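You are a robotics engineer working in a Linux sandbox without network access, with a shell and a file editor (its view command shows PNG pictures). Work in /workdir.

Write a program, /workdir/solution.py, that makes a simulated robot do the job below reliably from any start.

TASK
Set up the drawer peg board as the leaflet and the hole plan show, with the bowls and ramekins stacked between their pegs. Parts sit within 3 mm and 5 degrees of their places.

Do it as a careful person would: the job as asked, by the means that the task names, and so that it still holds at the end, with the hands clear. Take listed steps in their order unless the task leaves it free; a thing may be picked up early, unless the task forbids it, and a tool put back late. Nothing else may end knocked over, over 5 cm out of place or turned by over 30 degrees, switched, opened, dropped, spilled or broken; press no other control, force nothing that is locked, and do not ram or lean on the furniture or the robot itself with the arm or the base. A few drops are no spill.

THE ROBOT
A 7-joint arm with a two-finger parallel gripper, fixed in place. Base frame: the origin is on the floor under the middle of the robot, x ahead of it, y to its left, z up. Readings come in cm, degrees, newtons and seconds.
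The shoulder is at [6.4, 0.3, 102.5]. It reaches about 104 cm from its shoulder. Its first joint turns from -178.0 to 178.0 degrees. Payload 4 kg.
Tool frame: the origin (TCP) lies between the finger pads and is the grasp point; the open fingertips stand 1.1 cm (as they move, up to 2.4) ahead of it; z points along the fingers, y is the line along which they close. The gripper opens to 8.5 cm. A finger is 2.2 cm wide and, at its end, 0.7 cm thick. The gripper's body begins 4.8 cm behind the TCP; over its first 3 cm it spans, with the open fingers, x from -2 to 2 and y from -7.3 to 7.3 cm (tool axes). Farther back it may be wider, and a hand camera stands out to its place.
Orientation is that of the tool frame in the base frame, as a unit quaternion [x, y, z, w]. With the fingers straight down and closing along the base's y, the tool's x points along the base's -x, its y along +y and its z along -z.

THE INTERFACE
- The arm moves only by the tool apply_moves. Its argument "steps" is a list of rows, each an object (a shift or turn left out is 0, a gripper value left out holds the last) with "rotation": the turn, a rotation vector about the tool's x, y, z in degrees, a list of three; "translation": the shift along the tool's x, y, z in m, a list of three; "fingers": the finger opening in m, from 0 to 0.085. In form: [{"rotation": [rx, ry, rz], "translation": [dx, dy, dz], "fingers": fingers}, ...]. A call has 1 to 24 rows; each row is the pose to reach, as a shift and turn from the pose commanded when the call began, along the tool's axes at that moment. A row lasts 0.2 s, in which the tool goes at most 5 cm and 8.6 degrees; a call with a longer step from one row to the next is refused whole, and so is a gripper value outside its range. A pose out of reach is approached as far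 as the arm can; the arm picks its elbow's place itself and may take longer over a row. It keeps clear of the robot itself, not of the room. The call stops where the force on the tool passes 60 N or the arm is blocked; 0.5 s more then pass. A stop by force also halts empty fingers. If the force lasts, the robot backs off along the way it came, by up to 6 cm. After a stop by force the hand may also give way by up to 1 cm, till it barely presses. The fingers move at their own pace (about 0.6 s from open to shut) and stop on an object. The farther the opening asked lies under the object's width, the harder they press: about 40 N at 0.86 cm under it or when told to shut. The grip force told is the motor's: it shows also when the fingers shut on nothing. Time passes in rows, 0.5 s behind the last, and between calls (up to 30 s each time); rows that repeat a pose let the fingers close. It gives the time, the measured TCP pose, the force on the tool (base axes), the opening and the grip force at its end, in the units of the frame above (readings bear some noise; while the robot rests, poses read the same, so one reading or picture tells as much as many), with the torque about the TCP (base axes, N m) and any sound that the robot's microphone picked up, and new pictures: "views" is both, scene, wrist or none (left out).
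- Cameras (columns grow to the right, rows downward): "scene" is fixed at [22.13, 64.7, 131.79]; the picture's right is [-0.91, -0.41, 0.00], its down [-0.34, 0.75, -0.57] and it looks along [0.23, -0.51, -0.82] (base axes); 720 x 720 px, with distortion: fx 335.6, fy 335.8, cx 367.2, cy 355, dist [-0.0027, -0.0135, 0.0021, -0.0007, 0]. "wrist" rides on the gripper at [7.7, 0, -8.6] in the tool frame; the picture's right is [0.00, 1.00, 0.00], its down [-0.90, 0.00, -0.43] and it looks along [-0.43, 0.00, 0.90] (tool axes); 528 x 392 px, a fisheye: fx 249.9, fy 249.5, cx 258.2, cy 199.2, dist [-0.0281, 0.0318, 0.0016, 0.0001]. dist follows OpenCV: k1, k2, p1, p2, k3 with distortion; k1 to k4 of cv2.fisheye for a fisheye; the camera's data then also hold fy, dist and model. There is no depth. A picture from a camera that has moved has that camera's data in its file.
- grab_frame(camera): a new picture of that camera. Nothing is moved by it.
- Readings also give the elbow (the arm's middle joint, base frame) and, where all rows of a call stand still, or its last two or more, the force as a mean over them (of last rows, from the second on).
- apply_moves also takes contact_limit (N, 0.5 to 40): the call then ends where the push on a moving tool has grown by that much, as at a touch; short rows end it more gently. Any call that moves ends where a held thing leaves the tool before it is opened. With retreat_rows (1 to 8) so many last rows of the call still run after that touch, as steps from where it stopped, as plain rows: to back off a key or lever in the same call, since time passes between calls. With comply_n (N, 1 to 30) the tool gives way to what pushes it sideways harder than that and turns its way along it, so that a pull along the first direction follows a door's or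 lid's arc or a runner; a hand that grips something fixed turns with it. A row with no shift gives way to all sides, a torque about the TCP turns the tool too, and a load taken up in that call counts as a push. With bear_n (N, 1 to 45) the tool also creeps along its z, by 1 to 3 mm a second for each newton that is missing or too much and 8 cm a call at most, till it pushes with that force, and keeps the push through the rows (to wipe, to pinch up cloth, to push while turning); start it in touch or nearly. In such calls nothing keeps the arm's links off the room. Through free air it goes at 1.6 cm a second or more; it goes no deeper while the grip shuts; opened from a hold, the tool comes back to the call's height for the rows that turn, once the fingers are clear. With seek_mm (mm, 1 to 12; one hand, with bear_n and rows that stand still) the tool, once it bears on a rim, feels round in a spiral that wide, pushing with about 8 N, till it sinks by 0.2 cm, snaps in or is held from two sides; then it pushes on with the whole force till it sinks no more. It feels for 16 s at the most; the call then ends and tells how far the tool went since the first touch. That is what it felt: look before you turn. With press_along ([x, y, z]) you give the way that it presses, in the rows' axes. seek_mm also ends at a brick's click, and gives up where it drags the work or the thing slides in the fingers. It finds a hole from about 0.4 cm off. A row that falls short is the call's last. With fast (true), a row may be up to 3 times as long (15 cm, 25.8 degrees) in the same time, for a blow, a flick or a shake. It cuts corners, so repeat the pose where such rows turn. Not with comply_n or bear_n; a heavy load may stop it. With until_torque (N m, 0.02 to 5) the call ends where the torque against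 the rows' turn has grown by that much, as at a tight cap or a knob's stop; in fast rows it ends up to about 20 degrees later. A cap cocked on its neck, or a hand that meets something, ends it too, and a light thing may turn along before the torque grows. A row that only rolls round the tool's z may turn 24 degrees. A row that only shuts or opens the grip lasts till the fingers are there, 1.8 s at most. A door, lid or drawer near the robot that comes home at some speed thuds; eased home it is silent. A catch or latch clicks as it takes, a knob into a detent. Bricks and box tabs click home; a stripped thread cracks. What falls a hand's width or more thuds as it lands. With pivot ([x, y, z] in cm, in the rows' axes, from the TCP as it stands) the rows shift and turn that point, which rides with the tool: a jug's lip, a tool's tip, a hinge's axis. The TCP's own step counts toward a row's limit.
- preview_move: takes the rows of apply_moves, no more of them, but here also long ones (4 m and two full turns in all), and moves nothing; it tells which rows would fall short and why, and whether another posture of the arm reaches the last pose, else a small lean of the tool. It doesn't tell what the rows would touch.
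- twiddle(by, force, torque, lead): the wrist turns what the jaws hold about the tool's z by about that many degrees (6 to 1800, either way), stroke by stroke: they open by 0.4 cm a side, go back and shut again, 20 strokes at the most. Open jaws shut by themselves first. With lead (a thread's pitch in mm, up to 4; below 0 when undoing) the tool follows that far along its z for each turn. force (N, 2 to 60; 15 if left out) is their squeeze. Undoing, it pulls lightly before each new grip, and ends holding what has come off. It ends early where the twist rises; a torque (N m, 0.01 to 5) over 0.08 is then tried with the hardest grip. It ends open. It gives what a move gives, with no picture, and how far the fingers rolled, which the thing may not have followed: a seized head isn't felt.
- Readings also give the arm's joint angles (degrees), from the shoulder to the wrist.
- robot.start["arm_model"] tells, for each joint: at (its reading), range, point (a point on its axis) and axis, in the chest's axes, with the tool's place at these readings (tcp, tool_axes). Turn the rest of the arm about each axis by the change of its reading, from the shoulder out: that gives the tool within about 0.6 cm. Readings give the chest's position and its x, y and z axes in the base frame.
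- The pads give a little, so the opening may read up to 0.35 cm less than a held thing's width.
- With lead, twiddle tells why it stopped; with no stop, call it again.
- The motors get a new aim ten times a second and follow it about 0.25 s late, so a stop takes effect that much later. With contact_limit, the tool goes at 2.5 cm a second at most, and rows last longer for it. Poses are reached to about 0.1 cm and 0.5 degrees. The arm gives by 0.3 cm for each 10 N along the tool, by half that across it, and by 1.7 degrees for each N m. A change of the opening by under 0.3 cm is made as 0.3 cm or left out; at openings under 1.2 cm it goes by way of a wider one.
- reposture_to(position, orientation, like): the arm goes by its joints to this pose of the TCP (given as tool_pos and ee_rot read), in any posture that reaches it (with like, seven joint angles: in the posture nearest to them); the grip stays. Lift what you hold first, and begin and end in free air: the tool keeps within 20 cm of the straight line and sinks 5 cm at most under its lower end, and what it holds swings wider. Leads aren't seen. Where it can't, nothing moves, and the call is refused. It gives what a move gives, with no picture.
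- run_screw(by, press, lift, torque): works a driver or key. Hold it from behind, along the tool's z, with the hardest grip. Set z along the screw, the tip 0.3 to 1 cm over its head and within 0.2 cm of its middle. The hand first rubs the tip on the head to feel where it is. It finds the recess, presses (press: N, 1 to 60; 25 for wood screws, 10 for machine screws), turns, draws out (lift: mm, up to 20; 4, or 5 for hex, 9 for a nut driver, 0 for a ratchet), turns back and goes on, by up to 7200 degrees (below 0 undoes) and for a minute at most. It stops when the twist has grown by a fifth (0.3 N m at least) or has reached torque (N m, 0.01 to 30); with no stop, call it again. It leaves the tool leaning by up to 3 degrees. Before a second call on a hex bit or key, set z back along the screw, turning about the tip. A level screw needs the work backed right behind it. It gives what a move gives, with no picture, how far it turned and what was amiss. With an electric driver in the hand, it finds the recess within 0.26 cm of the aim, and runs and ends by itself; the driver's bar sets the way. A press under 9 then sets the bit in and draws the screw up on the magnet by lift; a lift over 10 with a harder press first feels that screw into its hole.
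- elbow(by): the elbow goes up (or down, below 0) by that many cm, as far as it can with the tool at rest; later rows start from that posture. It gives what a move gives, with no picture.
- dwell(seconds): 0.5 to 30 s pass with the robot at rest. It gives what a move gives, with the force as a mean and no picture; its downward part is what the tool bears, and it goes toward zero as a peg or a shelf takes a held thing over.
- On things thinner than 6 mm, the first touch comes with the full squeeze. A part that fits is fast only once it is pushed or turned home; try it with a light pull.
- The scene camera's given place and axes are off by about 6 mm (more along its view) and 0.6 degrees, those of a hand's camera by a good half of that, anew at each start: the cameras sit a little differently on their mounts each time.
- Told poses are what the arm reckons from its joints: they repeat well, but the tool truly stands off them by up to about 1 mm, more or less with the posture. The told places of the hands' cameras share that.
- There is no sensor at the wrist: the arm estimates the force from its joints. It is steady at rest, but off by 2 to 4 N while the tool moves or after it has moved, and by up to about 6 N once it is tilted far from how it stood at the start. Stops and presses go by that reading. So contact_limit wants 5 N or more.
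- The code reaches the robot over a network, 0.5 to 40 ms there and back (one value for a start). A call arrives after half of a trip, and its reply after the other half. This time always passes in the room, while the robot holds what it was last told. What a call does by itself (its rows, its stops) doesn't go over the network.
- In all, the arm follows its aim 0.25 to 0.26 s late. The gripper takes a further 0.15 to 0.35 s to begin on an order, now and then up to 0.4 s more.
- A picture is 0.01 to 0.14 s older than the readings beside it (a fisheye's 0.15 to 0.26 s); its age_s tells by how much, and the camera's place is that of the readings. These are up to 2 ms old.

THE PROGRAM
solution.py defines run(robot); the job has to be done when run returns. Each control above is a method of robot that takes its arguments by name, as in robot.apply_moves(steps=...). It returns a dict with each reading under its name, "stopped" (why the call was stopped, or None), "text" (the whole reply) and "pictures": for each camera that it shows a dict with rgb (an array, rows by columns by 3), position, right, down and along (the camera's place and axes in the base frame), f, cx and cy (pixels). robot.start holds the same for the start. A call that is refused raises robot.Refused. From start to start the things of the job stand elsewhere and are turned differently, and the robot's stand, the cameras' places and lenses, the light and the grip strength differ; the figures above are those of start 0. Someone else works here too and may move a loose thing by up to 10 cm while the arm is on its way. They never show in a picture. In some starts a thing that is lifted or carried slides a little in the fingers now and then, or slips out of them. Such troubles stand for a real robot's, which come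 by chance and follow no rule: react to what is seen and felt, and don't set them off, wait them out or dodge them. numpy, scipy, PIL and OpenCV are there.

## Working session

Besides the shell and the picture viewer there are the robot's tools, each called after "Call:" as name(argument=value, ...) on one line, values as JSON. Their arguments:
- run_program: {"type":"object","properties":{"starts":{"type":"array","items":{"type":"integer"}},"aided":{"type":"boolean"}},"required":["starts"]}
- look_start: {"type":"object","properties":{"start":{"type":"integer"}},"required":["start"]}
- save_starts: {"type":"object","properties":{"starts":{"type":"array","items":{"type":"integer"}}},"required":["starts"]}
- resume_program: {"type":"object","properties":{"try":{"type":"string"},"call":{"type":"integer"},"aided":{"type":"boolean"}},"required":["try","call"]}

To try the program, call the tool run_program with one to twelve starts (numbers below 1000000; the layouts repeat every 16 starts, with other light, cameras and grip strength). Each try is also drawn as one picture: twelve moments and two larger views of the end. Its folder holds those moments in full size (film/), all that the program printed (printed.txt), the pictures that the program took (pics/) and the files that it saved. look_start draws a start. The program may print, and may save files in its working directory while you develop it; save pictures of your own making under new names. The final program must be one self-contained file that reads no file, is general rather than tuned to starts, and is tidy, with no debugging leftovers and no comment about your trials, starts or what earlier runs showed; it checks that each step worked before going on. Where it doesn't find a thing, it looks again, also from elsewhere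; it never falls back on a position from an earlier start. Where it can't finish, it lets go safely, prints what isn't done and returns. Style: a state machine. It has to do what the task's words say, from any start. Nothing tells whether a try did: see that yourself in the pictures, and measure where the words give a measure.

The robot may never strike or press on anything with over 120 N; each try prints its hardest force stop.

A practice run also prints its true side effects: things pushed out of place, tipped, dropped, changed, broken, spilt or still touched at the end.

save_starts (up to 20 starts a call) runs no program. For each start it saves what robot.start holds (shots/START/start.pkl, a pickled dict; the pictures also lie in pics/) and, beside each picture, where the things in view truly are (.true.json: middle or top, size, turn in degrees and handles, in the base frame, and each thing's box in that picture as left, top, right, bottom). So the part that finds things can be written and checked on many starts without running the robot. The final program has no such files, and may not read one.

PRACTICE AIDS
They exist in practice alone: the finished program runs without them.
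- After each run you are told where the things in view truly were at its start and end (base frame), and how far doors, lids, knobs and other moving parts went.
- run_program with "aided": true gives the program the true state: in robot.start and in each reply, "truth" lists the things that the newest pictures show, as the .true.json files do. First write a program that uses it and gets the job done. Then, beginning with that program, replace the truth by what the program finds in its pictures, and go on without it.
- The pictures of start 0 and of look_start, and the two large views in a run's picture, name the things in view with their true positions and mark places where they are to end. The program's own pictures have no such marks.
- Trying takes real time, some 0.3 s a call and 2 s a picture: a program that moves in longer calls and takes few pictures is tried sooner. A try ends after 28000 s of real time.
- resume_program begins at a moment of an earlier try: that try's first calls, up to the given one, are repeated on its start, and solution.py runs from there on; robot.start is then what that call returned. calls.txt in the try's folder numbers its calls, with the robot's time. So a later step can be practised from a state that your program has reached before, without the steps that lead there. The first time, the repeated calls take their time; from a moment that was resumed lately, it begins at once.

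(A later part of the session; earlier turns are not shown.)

```bash
cd /workdir && cat src/60_room.py src/70_plan.py
```

```text
PEG_HOLES = "A1 C1 A4 C4 C5 C7 E5 E7 A8 B7 B9 C8".split()
STACKS = {BLUE: (2, (-10.0, -4.0)), TEAL: (3, (4.0, 4.0)), RAMEKIN: (3, (12.0, -4.0))}
BOARD_THICKNESS = 1.5


class Slab(NamedTuple):
    """A flat block on the table, by the middle of its top."""
    centre: np.ndarray
    axes: np.ndarray
    half_size: tuple

    def beside(self, points):
        """How far the points are outside its plan; below zero inside."""
        return (np.abs((points - self.centre) @ self.axes[:, :2]) - self.half_size).max(-1)

    def distance(self, points):
        return np.maximum(self.beside(points), points[..., 2] - self.centre[2])


class Room:
    """What is known of the table: the board, the parts on it and beside it, the rack, and all else."""

    def __init__(self, board):
        self.board = board
        self.seated = set()
        self.stacked = dict.fromkeys(STACKS, 0)
        self.loose = []
        self.rack = None
        self.clutter = None
        self.on_table = np.zeros((0, 2))

    @property
    def table(self):
        return self.board.centre[2] - BOARD_THICKNESS

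    def plate(self):
        return Slab(self.board.point([0, -0.25, 0]), self.board.axes, (18.5, 10.75))

    def slabs(self):
        return [self.plate()] + ([self.rack] if self.rack else [])

    def peg_at(self, hole):
        return Part(PEG, self.board.hole(hole) + PEG.height * UP)

    def dish_at(self, kind, level):
        return Part(kind, self.board.point([*STACKS[kind][1], kind.height + level * kind.step]))

    def parts(self):
        return ([self.peg_at(hole) for hole in self.seated] + self.loose
                + [self.dish_at(kind, level) for kind, count in self.stacked.items() for level in range(count)])

    def ceiling(self):
        """The height above which the way is free."""
        return max([self.board.centre[2] + PEG.height] + [part.surface()[:, 2].max() for part in self.parts()])

    def missing(self):
        """What is still to do, in the leaflet's order: the kind, and its hole or its level in the stack."""
        return ([(PEG, hole) for hole in PEG_HOLES if hole not in self.seated]
                + [(kind, level) for kind, (count, _) in STACKS.items() for level in range(self.stacked[kind], count)])

    def place_of(self, kind, slot):
        return self.peg_at(slot) if kind is PEG else self.dish_at(kind, slot)

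    def clearance(self, points, ignored=()):
        """The least gap between these points and anything known; flat ground counts as a little farther."""
        points = points[points[:, 2] < self.table + 30]
        if not len(points):
            return 9.0
        gaps = [points[:, 2].min() - self.table + 0.5] + [slab.distance(points).min() + 0.5 for slab in self.slabs()]
        if self.clutter is not None:
            gaps.append(self.clutter.query(points, distance_upper_bound=5)[0].min() - 1.0)
        low = points[points[:, 2] < self.board.centre[2] + 13]
        for part in self.parts() if len(low) else ():
            near = low[np.abs(low[:, :2] - part.middle[:2]).max(1) < 9]
            if len(near) and not any(part is other or np.allclose(part.top, other.top) for other in ignored):
                gaps.append(part.distance(near).min())
        return float(min(gaps))

    def note_rack(self, pegs):
        tops = np.array([peg.top for peg in pegs])
        axes = turn("z", heading(np.linalg.svd(tops - tops.mean(0))[2][0]))
        along = (tops - tops.mean(0)) @ axes[:, 0]
        centre = tops.mean(0) + axes[:, 0] * (along.max() + along.min()) / 2 - PEG.height * UP
        self.rack = Slab(centre, axes, (np.ptp(along) / 2 + 2.5, 2.2))

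    def note_clutter(self, points):
        """Keeps those raised points that belong to no known part."""
        for slab in self.slabs():
            points = points[slab.beside(points) > 1.5]
        for part in self.parts():
            points = points[np.hypot(*(points - part.middle)[:, :2].T) > part.kind.radius + 3.0]
        self.clutter = cKDTree(points) if len(points) else None

    def free_spots(self, radius):
        """Spots on the table or the board with bare ground this far round them, the roomiest first."""
        outline_points = [slab.centre + slab.axes @ [a * slab.half_size[0], b * slab.half_size[1], 0]
                          for slab in self.slabs() for a in (-1, 1) for b in (-1, 1)]
        known = Delaunay(np.concatenate([self.on_table, np.array(outline_points)[:, :2]]))
        spots = plane_points(self.board.centre, self.board.axes, (45, 30), 0.4).reshape(-1, 3)
        spots = spots[known.find_simplex(spots[:, :2]) >= 0]
        plate = self.plate().beside(spots)
        spots[plate > 0, 2] = self.table
        room = [np.abs(plate)] + [slab.beside(spots) for slab in self.slabs()[1:]]
        room += [part.distance(spots * [1, 1, 0] + part.top[2] * UP) for part in self.parts()]
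        if self.clutter is not None:
            room.append(self.clutter.query(spots + 2 * UP)[0] - 2.0)
        room = np.min(room, axis=0)
        order = np.argsort(-room)
        return spots[order][room[order] > radius]


class Stance(NamedTuple):
    """Where the hand takes or leaves a part, its opening there, and the way along which it comes and goes empty."""
    position: np.ndarray
    axes: np.ndarray
    opening: float
    way: np.ndarray
    cost: float = 0.0


WALL_SLOPE = 31.0
PINCH_DEPTH = {BLUE: 1.15, TEAL: 1.0}
LET_GO = {PEG: 3.0, BLUE: 1.4, TEAL: 1.4, RAMEKIN: 6.3}


def bowl_grasps(bowl, outward):
    """Pinches of the rim, with the fingers along the wall."""
    tilt = righting(UP, bowl.up)
    for swing in range(-120, 121, 15):
        for side in (1, -1):
            axes = tilt @ hand_axes(outward + swing + 90 * side, 0, side * WALL_SLOPE)
            lip = bowl.top - tilt @ turn("z", outward + swing)[:, 0] * (bowl.kind.radius - bowl.kind.lip)
            position = lip + (PINCH_DEPTH[bowl.kind] - fingertip_reach(0.5)) * axes[:, 2]
            yield Stance(position, axes, 2.6, axes[:, 2], abs(swing) / 30 + 0.7 * (side < 0))


def upright_grasps(part, outward):
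    """Grips across the top of a standing peg or ramekin."""
    tilt = righting(UP, part.up)
    for pitch in range(0, 41, 5):
        for swing in range(-120, 121, 30):
            axes = tilt @ hand_axes(outward + swing, pitch)
            if part.kind is PEG:
                position, opening = part.top - 0.8 * part.up, 3.4
            else:
                position, opening = part.top - 0.9 * part.up - 1.3 * axes[:, 2], 7.0
            yield Stance(position, axes, opening, -part.up, pitch / 5 + abs(swing) / 60)


def lying_grasps(peg, to_stand_up):
    """Grips across a lying peg: slanted ones at its top, by which it can be stood up, or else any."""
    if to_stand_up:
        options = [(0, pitch, 1.6, abs(pitch - 55) / 10) for pitch in range(35, 61, 5)]
    else:
        options = [(swing, pitch, along, abs(pitch) / 20 + abs(along - 4) / 2) for swing in (0, 180)
                   for pitch in (-15, 0, 15, 30, 45) for along in (1.2, 2.6, 4.0, 5.4, 6.8)]
    for swing, pitch, along, cost in options:
        axes = hand_axes(heading(-peg.up) + swing, pitch)
        sine, cosine = np.sin(np.radians(pitch)), np.cos(np.radians(pitch))
        x = -0.6 * np.clip(pitch / 30, -1, 1)
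        on_pad = np.array([x, 0.0, fingertip_reach(2.0) - (0.75 - (1.1 - abs(x)) * abs(sine)) / cosine])
        for opening in (3.4, 2.7):
            yield Stance(peg.top - along * peg.up - axes @ on_pad, axes, opening, -UP, cost + 3.4 - opening)


class Planner:
    """Chooses poses and paths that the arm reaches and that keep the hand clear of everything."""

    def __init__(self, arm, room, camera):
        self.arm, self.room, self.camera = arm, room, camera
        self.failed = []

    def hand(self, opening):
        return hand_points(round(opening, 1), tuple(self.camera))

    def rated(self, stance, ignored, least):
        """The stance with the cost of its tightness and awkwardness added, or None if it will not do."""
        arm, above = self.arm, stance.position - 3 * stance.way
        above = np.array([*above[:2], max(above[2], stance.position[2] + 10)])
        joints = arm.joints_for(stance.position, stance.axes)
        if joints is None or arm.joints_for(above, stance.axes) is None:
            return None
        hand = self.hand(stance.opening) @ stance.axes.T
        stops = [stance.position - back * stance.way for back in (0, 1.5, 3)] + [stance.position + 2 * UP, (above + stance.position) / 2]
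        gap = self.room.clearance(np.concatenate([hand + stop for stop in stops]), ignored)
        if gap < least:
            return None
        repeats = sum(np.linalg.norm(stance.position - other.position) < 2.5
                      and angle_between(stance.axes, other.axes) < 12 for other in self.failed)
        strain = abs(joints[6]) / 150 + abs(joints[4]) / 60
        return stance._replace(cost=stance.cost + strain + 5 * max(0.0, 0.9 - gap) + 2 * repeats)

    def ranked(self, stances, ignored, least):
        rated = (self.rated(stance, ignored, least) for stance in stances)
        return sorted((stance for stance in rated if stance), key=lambda stance: stance.cost)

    def grasps(self, part, direct=True):
        outward = self.arm.azimuth(part.top)
        if part.kind in PINCH_DEPTH:
            stances = bowl_grasps(part, outward)
        elif part.kind is PEG and part.lean > 45:
            stances = lying_grasps(part, direct)
        else:
            stances = upright_grasps(part, outward)
        return self.ranked(stances, [part], 0.3)

    def stance_for(self, held, goal, axes):
        """The stance, turned as little as can be from `axes`, that puts the held part on its goal."""
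        axes = righting(axes @ held.up, goal.up) @ axes
        way = axes[:, 2] if held.kind in PINCH_DEPTH else -UP
        return Stance(goal.top - axes @ held.top, axes, LET_GO[held.kind], way)

    def placing(self, held, goal, axes, ignored=()):
        """The best stance for putting a held part on its goal, or None."""
        if goal.lean > 45:
            options = [turn("z", heading(goal.up) - heading(axes @ held.up)) @ axes]
        else:
            axes = self.stance_for(held, goal, axes).axes
            square = self.room.board.yaw - heading(axes[:, 1])
            options = [turn("z", square + angle) @ axes for angle in range(0, 360, 15)]
        below = [self.room.dish_at(held.kind, level) for level in range(self.room.stacked.get(held.kind, 0))]
        stances = self.ranked((self.stance_for(held, goal, option) for option in options), [*ignored, *below],
                              -0.2 if held.kind is RAMEKIN else 0.15)
        return stances[0] if stances else None

    def direct(self, part, goal):
        """The best grasp by which the part can go straight to its goal, or None."""
        hopeless = set()
        for grasp in self.grasps(part):
            held = part.within(grasp.position, grasp.axes)
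            key = tuple(np.round(held.up, 2) + 0.0)
            if key not in hopeless and self.placing(held, goal, grasp.axes, [part]):
                return grasp
            hopeless.add(key)
        return None

    def rests(self, kind, lying):
        """Ways in which a part of this kind could rest somewhere else for a while."""
        for spot in self.room.free_spots(3.0 if lying else kind.radius + 1.0)[:40]:
            for swing in (0, -40, 40, -80, 80) if lying else (0,):
                up = -turn("z", self.arm.azimuth(spot) + swing)[:, 0] if lying else UP
                rest = Part(kind, spot + (kind.radius * UP + kind.height / 2 * up if lying else kind.height * UP), up)
                if not lying or all(slab.distance(rest.surface()).min() > -0.1 for slab in self.room.slabs()):
                    yield rest

    def relay(self, held, axes, goal, ignored=()):
        """A rest for a held part from which it can go straight to its goal (if it has one), or None."""
        lying = held.kind is PEG
        for rest in self.rests(held.kind, lying):
            if goal and not lying and flat_distance(rest.top, self.arm.shoulder) > 68:
                continue
            if (self.room.clearance(rest.surface() + UP, ignored) > 1.0 and self.placing(held, rest, axes, ignored)
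                    and (goal is None or self.direct(rest, goal))):
                return rest
        return None

    def path(self, position, axes, held):
        """Poses that lead to this one: straight if that is clear, else over the top of everything."""
        arm, room = self.arm, self.room
        cloud = self.hand(max(arm.fingers, arm.opening))
        if held:
            cloud = np.concatenate([cloud, held.surface(), [held.foot - PIN * held.up] if held.kind is PEG else cloud[:0]])
        ends = [(arm.aim, arm.aim_axes), (position, axes)]
        twists = [wrap(heading((righting(a[:, 2], -UP) @ a)[:, 0]) - arm.azimuth(p)) for p, a in ends]
        level = room.ceiling() + 1.2 - min((cloud @ a.T)[:, 2].min() for _, a in ends)
        needed = min(1.0, *(room.clearance(p + cloud @ a.T) - 0.2 for p, a in ends))
        options = [[ends[1]]] if abs(twists[1] - twists[0]) < 100 and flat_distance(arm.aim, position) < 30 else []
        for rise, pull in ((0, 0), (2, 8), (6, 16)):
            first, last = (np.array([*p[:2], max(p[2], level + rise)]) for p, _ in ends)
            middle = (first + last) / 2
            outward = unit((middle - arm.shoulder) * [1, 1, 0])
            middle += outward * (max(flat_distance(middle, arm.shoulder) - pull, 36.0) - flat_distance(middle, arm.shoulder))
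            slant = righting(-UP, unit(arm.aim_axes[:, 2] + axes[:, 2]))
            turning = [(middle, slant @ hand_axes(arm.azimuth(middle) + np.mean(twists)))]
            plain = pull == 0 and abs(twists[1] - twists[0]) < 100 and flat_distance((first + last) / 2, arm.shoulder) > 30
            options.append([(first, arm.aim_axes), *([] if plain else turning), (last, axes), ends[1]])
        best = None
        for path in options:
            poses = between([ends[0], *path], 2.5)
            gap = min(room.clearance(p + cloud @ a.T) for p, a in poses)
            if gap >= needed and all(arm.joints_for(p, a, 1.0) is not None for p, a in path[1:]):
                return path
            if len(path) > 1 and (best is None or gap > best[0] + 0.3):
                best = gap, path
        return best[1]

    def hover(self, stance, held=None):
        """The position above a stance at which the hand and its load are clear of everything."""
        cloud = self.hand(stance.opening) if held is None else np.concatenate([self.hand(stance.opening), held.surface()])
        depth = -(cloud @ stance.axes.T)[:, 2].min() + (PIN if held and held.kind is PEG else 0.0)
        above = stance.position - (0 if held else 3) * stance.way
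        return np.array([*above[:2], max(above[2], self.room.ceiling() + 1.3 + depth)])

    def vantage(self, point, pitch, aside=0.0):
        """A pose with the camera at this point, or as near to it as the arm gets."""
        axes = hand_axes(self.arm.azimuth(point), pitch)
        outward = turn("z", self.arm.azimuth(point))[:, 0]
        position = point - axes @ self.camera
        for shift in sorted(range(-40, 21, 2), key=abs):
            pose = position + shift * outward, axes
            if (self.arm.joints_for(*pose, 4.0) is not None and self.room.clearance(pose[0] + self.hand(WIDE) @ axes.T) > 2.0
                    and flat_distance(pose[0] - self.arm.hand_length * axes[:, 2], self.arm.shoulder) > 23):
                return pose[0] + aside * axes[:, 1], axes
        raise Halted("no vantage point")
```

```bash
cd /workdir && cat src/80_job.py
```

```text
class State(Enum):
    FIND_BOARD = auto()
    CALIBRATE = auto()
    SURVEY = auto()
    CHOOSE = auto()
    EXAMINE = auto()
    APPROACH = auto()
    GRASP = auto()
    CARRY = auto()
    INSERT = auto()
    SET_DOWN = auto()
    RELEASE = auto()
    RECOVER = auto()
    GIVE_UP = auto()
    PARK = auto()
    DONE = auto()


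HELD_OPENING = {PEG: (1.5, 2.4), BLUE: (0.2, 1.0), TEAL: (0.2, 1.0), RAMEKIN: (4.8, 5.9)}
MOST_SETBACKS = 30


class Job:
    """The state machine. Each state is the method of its name, and returns the next state."""

    def __init__(self, robot):
        self.robot = robot
        self.arm = Arm(robot)
        self.room = self.planner = None
        self.mount, self.grey = np.zeros(6), np.ones(3)
        self.slot = self.goal = self.part = self.held = self.stance = None
        self.examined, self.close_views = [], []
        self.surveyed = False
        self.surveys = self.fruitless = self.setbacks = self.misses = 0

    def run(self):
        state = State.FIND_BOARD
        while state is not State.DONE:
            self.robot.tag = state.name; dbg("##", state.name, self.slot or "")  # dbg
            try:
                state = getattr(self, state.name.lower())()
            except (Halted, self.robot.Refused) as trouble:
                say("   halted:", trouble)  # dbg
                after = {State.GIVE_UP: State.PARK, State.PARK: State.DONE}
                state = after.get(state) or self.setback(State.RECOVER)

    def setback(self, state):
        """Counts a step that did not work, and gives up when there have been too many."""
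        self.setbacks += 1
        say("   setback", self.robot.tag, self.slot, "->", state.name, "call", len(self.robot.log) - 1)  # dbg
        return state if self.setbacks <= MOST_SETBACKS else State.GIVE_UP

    # Looking and moving

    def view(self):
        arm = self.arm
        return paint(mask_hand(View(arm.reply["pictures"]["wrist"], self.mount), arm.position, arm.axes, arm.opening), self.grey)

    def home(self):
        outward = self.arm.azimuth(self.room.board.centre)
        return np.array([*(self.arm.shoulder + 42 * turn("z", outward)[:, 0])[:2], self.room.table + 32]), hand_axes(outward)

    def straighten(self):
        """Goes to the home pose in the posture with the elbow up."""
        arm, (position, axes) = self.arm, self.home()
        path = self.planner.path(position, axes, self.held)
        if arm.can_follow(path):
            arm.go(*path)
        elif arm.aim[2] < position[2] - 4:
            inward = unit((position - arm.aim) * [1, 1, 0])
            arm.go(path[0], (np.array([*(arm.aim + 6 * inward)[:2], position[2] - 4]), arm.aim_axes))
        arm.repose(position, axes)

    def travel(self, position, axes):
        """Goes to a pose clear of everything, and gives the view from there."""
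        arm = self.arm
        path = self.planner.path(position, axes, self.held)
        if (self.held is None and arm.elbow_offset() > 11 and len(path) > 1) or not arm.can_follow(path):
            self.straighten()
            path = self.planner.path(position, axes, self.held)
            if not arm.can_follow(path):
                raise Halted("the pose is out of reach")
        arm.go(*path, picture=True)
        return self.view()

    def look_from(self, position, axes):
        self.arm.go((position, axes), picture=True)
        return self.view()

    def holds(self):
        low, high = HELD_OPENING[self.held.kind]
        return low < self.arm.opening < high

    def load(self):
        return self.held.carried(self.arm.position, self.arm.axes)

    def track_board(self, view):
        """Measures the board anew; tells whether it is still about where it was."""
        room = self.room
        covers = room.parts() + ([self.load()] if self.held else [])
        view = without(view, covers)
        holes, pixels = measure_holes(view, room.board)
        expected = view.at(view.clear, room.board.point(DOTS))[1].sum()
        if len(holes) >= 6 and np.ptp(GRID[holes], axis=0)[:2].min() > 0:
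            board, misfit = fit_board(view, room.board, holes, pixels, True)
            dbg("   board", len(holes), expected, board.centre - room.board.centre, board.yaw - room.board.yaw, misfit)  # dbg
            if misfit > 0.6 or flat_distance(board.centre, room.board.centre) > 0.5:
                return False
            if len(holes) >= 12:
                room.board = board
        return len(holes) >= 0.3 * expected - 2

    def measure_load(self, view):
        """Measures how the held part sits in the fingers now; tells whether it could be seen."""
        arm, load = self.arm, self.load()
        grip = arm.position + 1.2 * arm.axes[:, 2]
        frame = np.column_stack([np.cross(arm.axes[:, 1], -load.up), arm.axes[:, 1], -load.up])
        if load.kind is PEG:
            slide, swing = (a.ravel() for a in np.meshgrid(np.arange(-1.5, 2.05, 0.1), np.arange(-12, 12.1, 1.0)))
            turns = Rotation.from_rotvec(np.radians(swing)[:, None] * arm.axes[:, 1])
            ups = turns.apply(load.up)
            tops = grip + turns.apply(load.top - grip) - slide[:, None] * ups
            best = (peg_clearness(view, tops, ups) - 0.03 * np.abs(slide) - 0.006 * np.abs(swing)).argmax()
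            fitted = fit_part([view], Part(PEG, tops[best], ups[best]), (0.08, 0.1, 0.3, 1, 3, 0), frame, grip, 0.2)
        else:
            stack = [part for part in self.room.parts() if part.kind is load.kind]
            spread = (0.15, 0.05, 0.5, 1, 2, 0) if load.kind is RAMEKIN else (0.3, 0.1, 0.4, 3, 5, 1)
            fitted = fit_part([without(view, stack)], load, spread, arm.axes, grip, 0.8)
        dbg("   load", (fitted.top - load.top) @ arm.axes, np.degrees(np.cross(load.up, fitted.up)) @ arm.axes, fitted.shares, "top", fitted.top, "lean", fitted.lean, truth_near(arm.reply, fitted))  # dbg
        if fitted.share < 0.5:
            return False
        self.held = fitted.within(arm.position, arm.axes)
        return True

    def find_again(self, view):
        """The chosen part as this view shows it, near where it was; or None."""
        part, axes = self.part, self.room.board.axes
        if part.lean > 10:
            self.close_views.append(view)
            fitted = fit_part([without(v, self.standing()) for v in self.close_views], part, ANY_WAY)
            return fitted if fitted.shares[-1].mean() > 0.4 else None
        if part.kind is PEG:
            guesses = standing_pegs(view, part.top, axes, (1.7, 1.7))
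        else:
            guesses = [fit_part([view], Part(part.kind, part.top), LEVEL)]
            if guesses[0].share < 0.6:
                others = [other for other in self.room.parts() if other is not part and other.kind is part.kind]
                guesses = [dish for dish in upright_dishes(view, part.kind, part.top, axes, (12, 12))
                           if all(flat_distance(dish.top, other.top) > part.kind.radius for other in others)]
        guesses = [guess for guess in guesses if guess.share > 0.55]
        return min(guesses, key=lambda guess: flat_distance(guess.top, part.top), default=None)

    def standing(self):
        return [part for part in self.room.parts() if part.kind is PEG and part.lean < 45 and part is not self.part]

    def update_part(self, part):
        self.room.loose = [other for other in self.room.loose if other is not self.part] + [part]
        if any(other is self.part for other in self.examined):
            self.examined.append(part)
        self.part = part

    def plan_grasp(self):
        """A grasp of the chosen part that leads to its place, or else to a rest from which that can be reached."""
        place = self.room.place_of(*self.slot)
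        grasp = self.planner.direct(self.part, place)
        if grasp:
            return grasp
        for grasp in self.planner.grasps(self.part, direct=False)[:3]:
            if self.planner.relay(self.part.within(grasp.position, grasp.axes), grasp.axes, place, [self.part]):
                return grasp
        return None

    # States

    def find_board(self):
        """Finds the board in the scene camera, if need be with the arm out of the way, or in the hand's camera."""
        arm = self.arm
        ahead = np.array([40.0, 20.0, arm.shoulder[2] - 27])
        arm.shift(max(6.0, arm.shoulder[2] + 4 - arm.aim[2]) * UP)
        for outward in (None, -20, 20, 60, 90):
            if outward is None:
                pictures = self.robot.grab_frame(camera="scene")["pictures"]
            else:
                arm.repose(arm.shoulder + turn("z", outward) @ [44, 0, 6], hand_axes(outward, 25))
                arm.go((arm.aim, arm.aim_axes), picture=True)
                pictures = {**self.robot.grab_frame(camera="scene")["pictures"], **arm.reply["pictures"]}
            for picture in pictures.values():
                found = find_board(View(picture), ahead, 75)
                if found:
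                    self.room = Room(found[0])
                    camera = arm.reply.get("pictures", {}).get("wrist") or self.robot.grab_frame(camera="wrist")["pictures"]["wrist"]
                    self.planner = Planner(arm, self.room, (camera["position"] - arm.position) @ arm.axes)
                    return State.CALIBRATE
        return State.GIVE_UP

    def calibrate(self):
        """Looks at the board's holes from five sides, to learn how the hand's camera really sits."""
        arm, board = self.arm, self.room.board
        arm.fingers = WIDE
        arm.repose(*self.home())
        sights = []
        for local, facing, pitch, roll in (((0, -3, 22), 0, 20, 0), ((4, -3, 14), 90, 0, 0), ((0, -3, 14), 0, 0, 25),
                                           ((-4, -3, 14), -90, 0, 0), ((0, -3, 14), 0, 0, -25)):
            position = board.point(local)
            axes = hand_axes(arm.azimuth(position) + facing, pitch, roll)
            while arm.joints_for(position, axes) is None and flat_distance(position, arm.shoulder) > 40:
                position = position - unit((position - arm.shoulder) * [1, 1, 0])
            view = self.look_from(position, axes)
            found = find_board(view, board.centre, 30)
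            if found:
                board = found[0]
                sights.append((view, *measure_holes(view, board)))
        if len(sights) < 4:
            return self.setback(State.FIND_BOARD)
        self.mount, board, misfit = fit_mount(sights, board)
        say("cal", np.degrees(self.mount[:3]), self.mount[3:], misfit); dbg("MOUNT", self.mount.tolist(), board.centre.tolist(), [board.yaw])  # dbg
        if misfit > 0.4:
            return self.setback(State.CALIBRATE)
        self.room.board, self.grey = board, table_grey(sights[0][0], board)
        return State.SURVEY

    def survey(self):
        """Looks over the whole table, each time from slightly other places, and takes stock."""
        arm, room = self.arm, self.room
        arm.fingers = WIDE
        jitter = [(0, 0, 0), (6, 4, -3), (-6, -3, -3), (0, 7, 2)][self.surveys % 4]
        self.surveys += 1
        views, raised = [], []
        for u, v, pitch in ((-31, -15, 10), (-33, -6, 30), (0, -4, 35), (31, -6, 30), (31, -12, 10), (0, -8, 10)):
            point = room.board.point(np.add([u, v, 33], jitter))
            views.append(self.travel(*self.planner.vantage(point, pitch, -2.5 * (pitch > 20))))
            if pitch > 20:
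                views.append(self.look_from(arm.aim + 5 * arm.aim_axes[:, 1], arm.aim_axes))
                raised.append(raised_points(*views[-2:], room.table))
        if not self.locate_board([views[k] for k in (3, 4, 8)]):
            return self.setback(State.SURVEY)
        take_stock(views, room)
        in_rack = [part for part in room.loose if part.kind is PEG and room.plate().beside(part.top) > 0]
        if room.rack is None and len(in_rack) >= 3:
            room.note_rack(in_rack)
        room.note_clutter(np.concatenate(raised))
        lost = len(PEG_HOLES) - sum(part.kind is PEG for part in room.parts())
        if lost > 0 and self.surveys > 1:
            room.loose += fallen_pegs(views, room)[:lost]
        if self.surveys == 1:
            room.on_table = np.array([part.top[:2] for part in room.loose]).reshape(-1, 2)
        self.surveyed = True
        say("survey: seated", len(room.seated), "stacked", list(room.stacked.values()), "loose", "".join(p.kind.name[0].upper() if p.lean < 30 else p.kind.name[0] for p in room.loose))  # dbg
        for p in room.loose: dbg("    ", p.kind.name, room.board.local(p.top), round(p.lean), p.shares.mean(1))  # dbg
        return State.CHOOSE

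    def locate_board(self, views):
        """Finds the board again in views from above, wherever it has got to."""
        room = self.room
        for view in views:
            holes, _ = measure_holes(view, room.board)
            found = find_board(view, room.board.centre, 32, 12)
            if found and found[1] > len(holes) + 6:
                room.board = found[0]
        sights = [(view, *measure_holes(view, room.board)) for view in views]
        if sum(len(holes) for _, holes, _ in sights) < 15:
            return False
        _, room.board, misfit = fit_mount(sights, room.board, self.mount)
        return misfit < 0.5

    def choose(self):
        """Picks the next step of the leaflet and a part for it. Work ends only on a survey that finds nothing to do."""
        room = self.room
        missing = room.missing()
        if not missing:
            return State.PARK if self.surveyed else State.SURVEY
        self.slot = missing[0]
        place = room.place_of(*self.slot)
        parts = [part for part in room.loose if part.kind is self.slot[0]]
        origin = place.top if self.slot[0] is PEG else self.arm.shoulder
        for self.part in sorted(parts, key=lambda part: (part.lean < 10, flat_distance(part.top, origin))):
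            if self.part.lean > 10 and not any(other is self.part for other in self.examined):
                return State.EXAMINE
            self.stance = self.plan_grasp()
            if self.stance:
                self.fruitless = 0
                return State.APPROACH
        self.fruitless += 1
        return self.setback(State.SURVEY) if self.fruitless < 5 else State.GIVE_UP

    def examine(self):
        """Looks closely, from two sides, at a part that has fallen."""
        part, self.arm.fingers = self.part, WIDE
        above = np.array([*part.middle[:2], self.room.ceiling() + 14])
        self.close_views = [self.travel(*self.planner.vantage(above, 20, aside)) for aside in (-5, 5)]
        views = [without(view, self.standing()) for view in self.close_views]
        if part.kind is PEG:
            part = settle_lying(views, part.middle, heading(part.up))
            ways = [fit_part(views, way, ANY_WAY) for way in (part, part.inverted())]
            marks = [np.nansum([pin_contrast(view, way) for view in views]) + 2 * way.shares[:, :2].mean() for way in ways]
            part = ways[int(np.argmax(marks))]
            dbg("   ends", marks, [w.shares.mean(0) for w in ways], [[pin_contrast(v, w) for v in views] for w in ways])  # dbg
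        else:
            part = fit_part(views, part, ANY_WAY)
        say("   examined", self.room.board.local(part.middle), round(part.lean), round(heading(-part.up) - self.room.board.yaw), part.share, truth_near(self.arm.reply, part))  # dbg
        if part.share < 0.5:
            self.room.loose = [other for other in self.room.loose if other is not self.part]
            return self.setback(State.CHOOSE)
        self.examined.append(self.part)
        self.update_part(part)
        return State.CHOOSE

    def approach(self):
        """Goes above the part and then close to it, and makes sure at both places that it has not moved."""
        arm, stance = self.arm, self.stance
        arm.fingers, self.surveyed = stance.opening, False
        stops = [self.planner.hover(stance)]
        if np.linalg.norm(stops[0] - stance.position) > 7:
            stops.append(stance.position - 3.5 * stance.way)
        for k, stop in enumerate(stops):
            offset = self.stance.position - stance.position
            part = self.find_again((self.look_from if k else self.travel)(stop + offset, stance.axes))
            if part is None:
                arm.go((stops[0], stance.axes))
                return self.setback(State.SURVEY)
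            moved = part.top - self.part.top
            dbg("   found", moved, part.shares.mean(1), part.top, truth_near(arm.reply, part))  # dbg
            self.update_part(part)
            if np.linalg.norm(moved) > 0.7:
                arm.go((stops[0], stance.axes))
                return self.setback(State.CHOOSE)
            self.stance = self.stance._replace(position=self.stance.position + moved)
        return State.GRASP

    def grasp(self):
        """Feels its way round the part, shuts the fingers, lifts it and measures how it sits."""
        arm, stance, room = self.arm, self.stance, self.room
        if np.linalg.norm(stance.position - arm.aim) > 4.2:
            arm.go((stance.position - 3.7 * stance.way, stance.axes))
        touched = arm.bring(np.zeros(3), stance.position, 8)
        if not touched or np.linalg.norm(arm.position - stance.position) < 0.35:
            self.held = self.part.within(arm.position, arm.axes)
            if self.part.kind not in PINCH_DEPTH:
                self.held = Part(self.part.kind, self.held.top * [1, 0, 1], unit(self.held.up * [1, 0, 1]))
            arm.grip(0.0)
        if self.held is None or not self.holds():
            self.held = None
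            self.planner.failed.append(stance)
            arm.grip(stance.opening)
            arm.go((stance.position - 3 * stance.way, stance.axes), (self.planner.hover(stance), stance.axes))
            return self.setback(State.SURVEY)
        room.loose = [part for part in room.loose if part is not self.part]
        self.goal, self.misses = None, 0
        arm.shift(1.5 * UP, step=1.0)
        if self.held.kind is not PEG or self.part.lean > 10:
            self.measure_load(self.look_from(self.planner.hover(stance._replace(position=arm.aim), self.held), arm.aim_axes))
        else:
            arm.go((self.planner.hover(stance._replace(position=arm.aim), self.held), arm.aim_axes))
        return State.CARRY

    def carry(self):
        """Takes the part above its place, or above a rest, and lines it up there by what the camera shows."""
        arm, room, planner = self.arm, self.room, self.planner
        place = room.place_of(*self.slot)
        self.goal, self.stance = None, planner.placing(self.held, place, arm.aim_axes)
        if self.stance is None:
            self.goal = planner.relay(self.held, arm.aim_axes, place) or planner.relay(self.held, arm.aim_axes, None)
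            if self.goal is None:
                return State.GIVE_UP
            self.stance = planner.placing(self.held, self.goal, arm.aim_axes)
            say("   relay to", room.board.local(self.goal.middle))  # dbg
        view = self.travel(planner.hover(self.stance, self.held), self.stance.axes)
        if not self.track_board(view) and not self.locate_board([view]):
            return self.setback(State.CARRY)
        self.measure_load(view)
        return State.INSERT if self.goal is None and self.held.kind is PEG else State.SET_DOWN

    def insert(self):
        """Looks at peg and hole from close by, lines the pin up and pushes it home."""
        arm, planner = self.arm, self.planner
        for _ in range(3):
            stance = planner.stance_for(self.held, self.room.place_of(*self.slot), arm.aim_axes)
            if flat_distance(stance.position, arm.aim) > 1.0:
                arm.go((planner.hover(stance, self.held), stance.axes))
            view = self.look_from(stance.position + 3.5 * UP, stance.axes)
            if not self.track_board(view):
                return self.setback(State.CARRY)
            if self.measure_load(view) and self.load().lean < 1.5:
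                break
        hole, tip = self.room.board.hole(self.slot[1]), self.held.foot - PIN * self.held.up
        beside = unit(arm.axes[:, 1] * [1, 1, 0])
        feeler = [(0, 0), (0, 0), (1, 0), (-1, 0), (0, 1), (0, -1), (2, 0), (-2, 0)][self.misses % 8]
        aim = hole + 0.13 * (feeler[0] * np.cross(beside, UP) + feeler[1] * beside)
        arm.bring(tip, aim + 0.9 * UP, 10)
        for height in (0.3, 0.15):
            arm.bring(tip, aim + height * UP, 10, 0.15)
            if flat_distance(arm.position + arm.axes @ tip, aim) < 0.06:
                break
        before = arm.position + arm.axes @ tip - hole  # dbg
        arm.feel((hole[2] - PIN - 0.35 - (arm.position + arm.axes @ tip)[2]) * UP, 11, 0.15)
        depth = hole[2] - (arm.position + arm.axes @ tip)[2]
        dbg("   insert from", before, "depth", depth)  # dbg
        if depth > PIN - 0.25:
            return State.RELEASE
        self.misses += 1
        arm.shift(2.5 * UP, step=1.0)
        return self.setback(State.INSERT)

    def set_down(self):
        """Lowers a dish on its stack, or any part on its rest, until it is borne."""
        arm, planner, held = self.arm, self.planner, self.held
        goal = self.goal or self.room.place_of(*self.slot)
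        self.stance = stance = planner.stance_for(held, goal, arm.aim_axes)
        arm.go((planner.hover(stance, held), stance.axes))
        touched = arm.bring(held.top, goal.top + 2.0 * UP, 7)
        if not touched:
            arm.bring(held.top, goal.top + 0.9 * UP, 7, 0.25)
            arm.bring(held.top, goal.top - 0.1 * UP, 5, 0.12)
        gap = self.load().top - goal.top
        dbg("   set down at", gap @ self.room.board.axes)  # dbg
        if gap[2] < (0.9 if held.kind in PINCH_DEPTH else 0.4) or self.misses >= 4:
            return State.RELEASE
        self.misses += 1
        self.planner.failed.append(stance)
        arm.go((planner.hover(stance, held), stance.axes), step=2.0)
        return self.setback(State.CARRY)

    def release(self):
        """Lets go, draws back, and checks that the part stands where it should."""
        arm, room, kind = self.arm, self.room, self.held.kind
        part = self.goal or room.place_of(*self.slot)
        stance = self.planner.stance_for(self.held, part, arm.aim_axes)._replace(position=arm.position)
        self.held = None
        arm.grip(stance.opening)
        arm.shift(-3 * stance.way, step=1.2)
        hover = self.planner.hover(stance)
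        view = self.look_from(np.array([*hover[:2], max(hover[2], part.top[2] + 5.5)]), arm.aim_axes)
        if self.goal:
            room.loose.append(part)
            return State.CHOOSE
        seen = fit_part([view], part, (0.3, 0.3, 0.3, 1, 1, 0) if kind is PEG else (0.7, 0.7, 0.15, 2, 2, 0))
        (dbg if kind is PEG else say)("   placed", self.slot[1], (seen.top - part.top) @ room.board.axes, seen.lean, seen.shares.mean(0), truth_near(arm.reply, seen))  # dbg
        if seen.share < 0.5 or np.linalg.norm(seen.top - part.top) > 0.5:
            return self.setback(State.SURVEY)
        if kind is PEG:
            room.seated.add(self.slot[1])
        else:
            room.stacked[kind] += 1
        return State.CHOOSE

    def recover(self):
        """After a move that was cut short: rises, and goes on with the part in hand or with a new survey."""
        arm = self.arm
        if self.held and not self.holds():
            self.held = None
        if self.room is None:
            return State.FIND_BOARD
        if self.stance:
            self.planner.failed.append(self.stance)
        here = Stance(arm.aim, arm.aim_axes, max(arm.opening, 0.0), -UP)
        arm.go((self.planner.hover(here, self.held), arm.aim_axes), step=2.0)
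        if self.held:
            return State.CARRY
        return State.SURVEY if self.surveys else State.CALIBRATE

    def give_up(self):
        """Lays down what the hand still holds."""
        arm = self.arm
        if self.held and self.holds():
            rest = self.planner.relay(self.held, arm.aim_axes, None)
            if rest:
                stance = self.planner.placing(self.held, rest, arm.aim_axes)
                self.travel(self.planner.hover(stance, self.held), stance.axes)
            arm.feel((self.room.table - self.load().surface()[:, 2].min()) * UP, 6)
            arm.grip(LET_GO[self.held.kind])
            self.held = None
            arm.shift(10 * UP, step=2.0)
        return State.PARK

    def park(self):
        """Takes the hand out of the way and tells how the job stands."""
        if self.room is None:
            print("Not done: the peg board was not found.")
            return State.DONE
        undone = [f"peg in {slot}" if kind is PEG else f"{kind.name} {slot + 1}" for kind, slot in self.room.missing()]
        print("Not done: " + ", ".join(undone) + "." if undone else "The peg board is set up.")
        self.arm.go(*self.planner.path(*self.home(), self.held))
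        return State.DONE


def run(robot):
    Job(robot).run()
```

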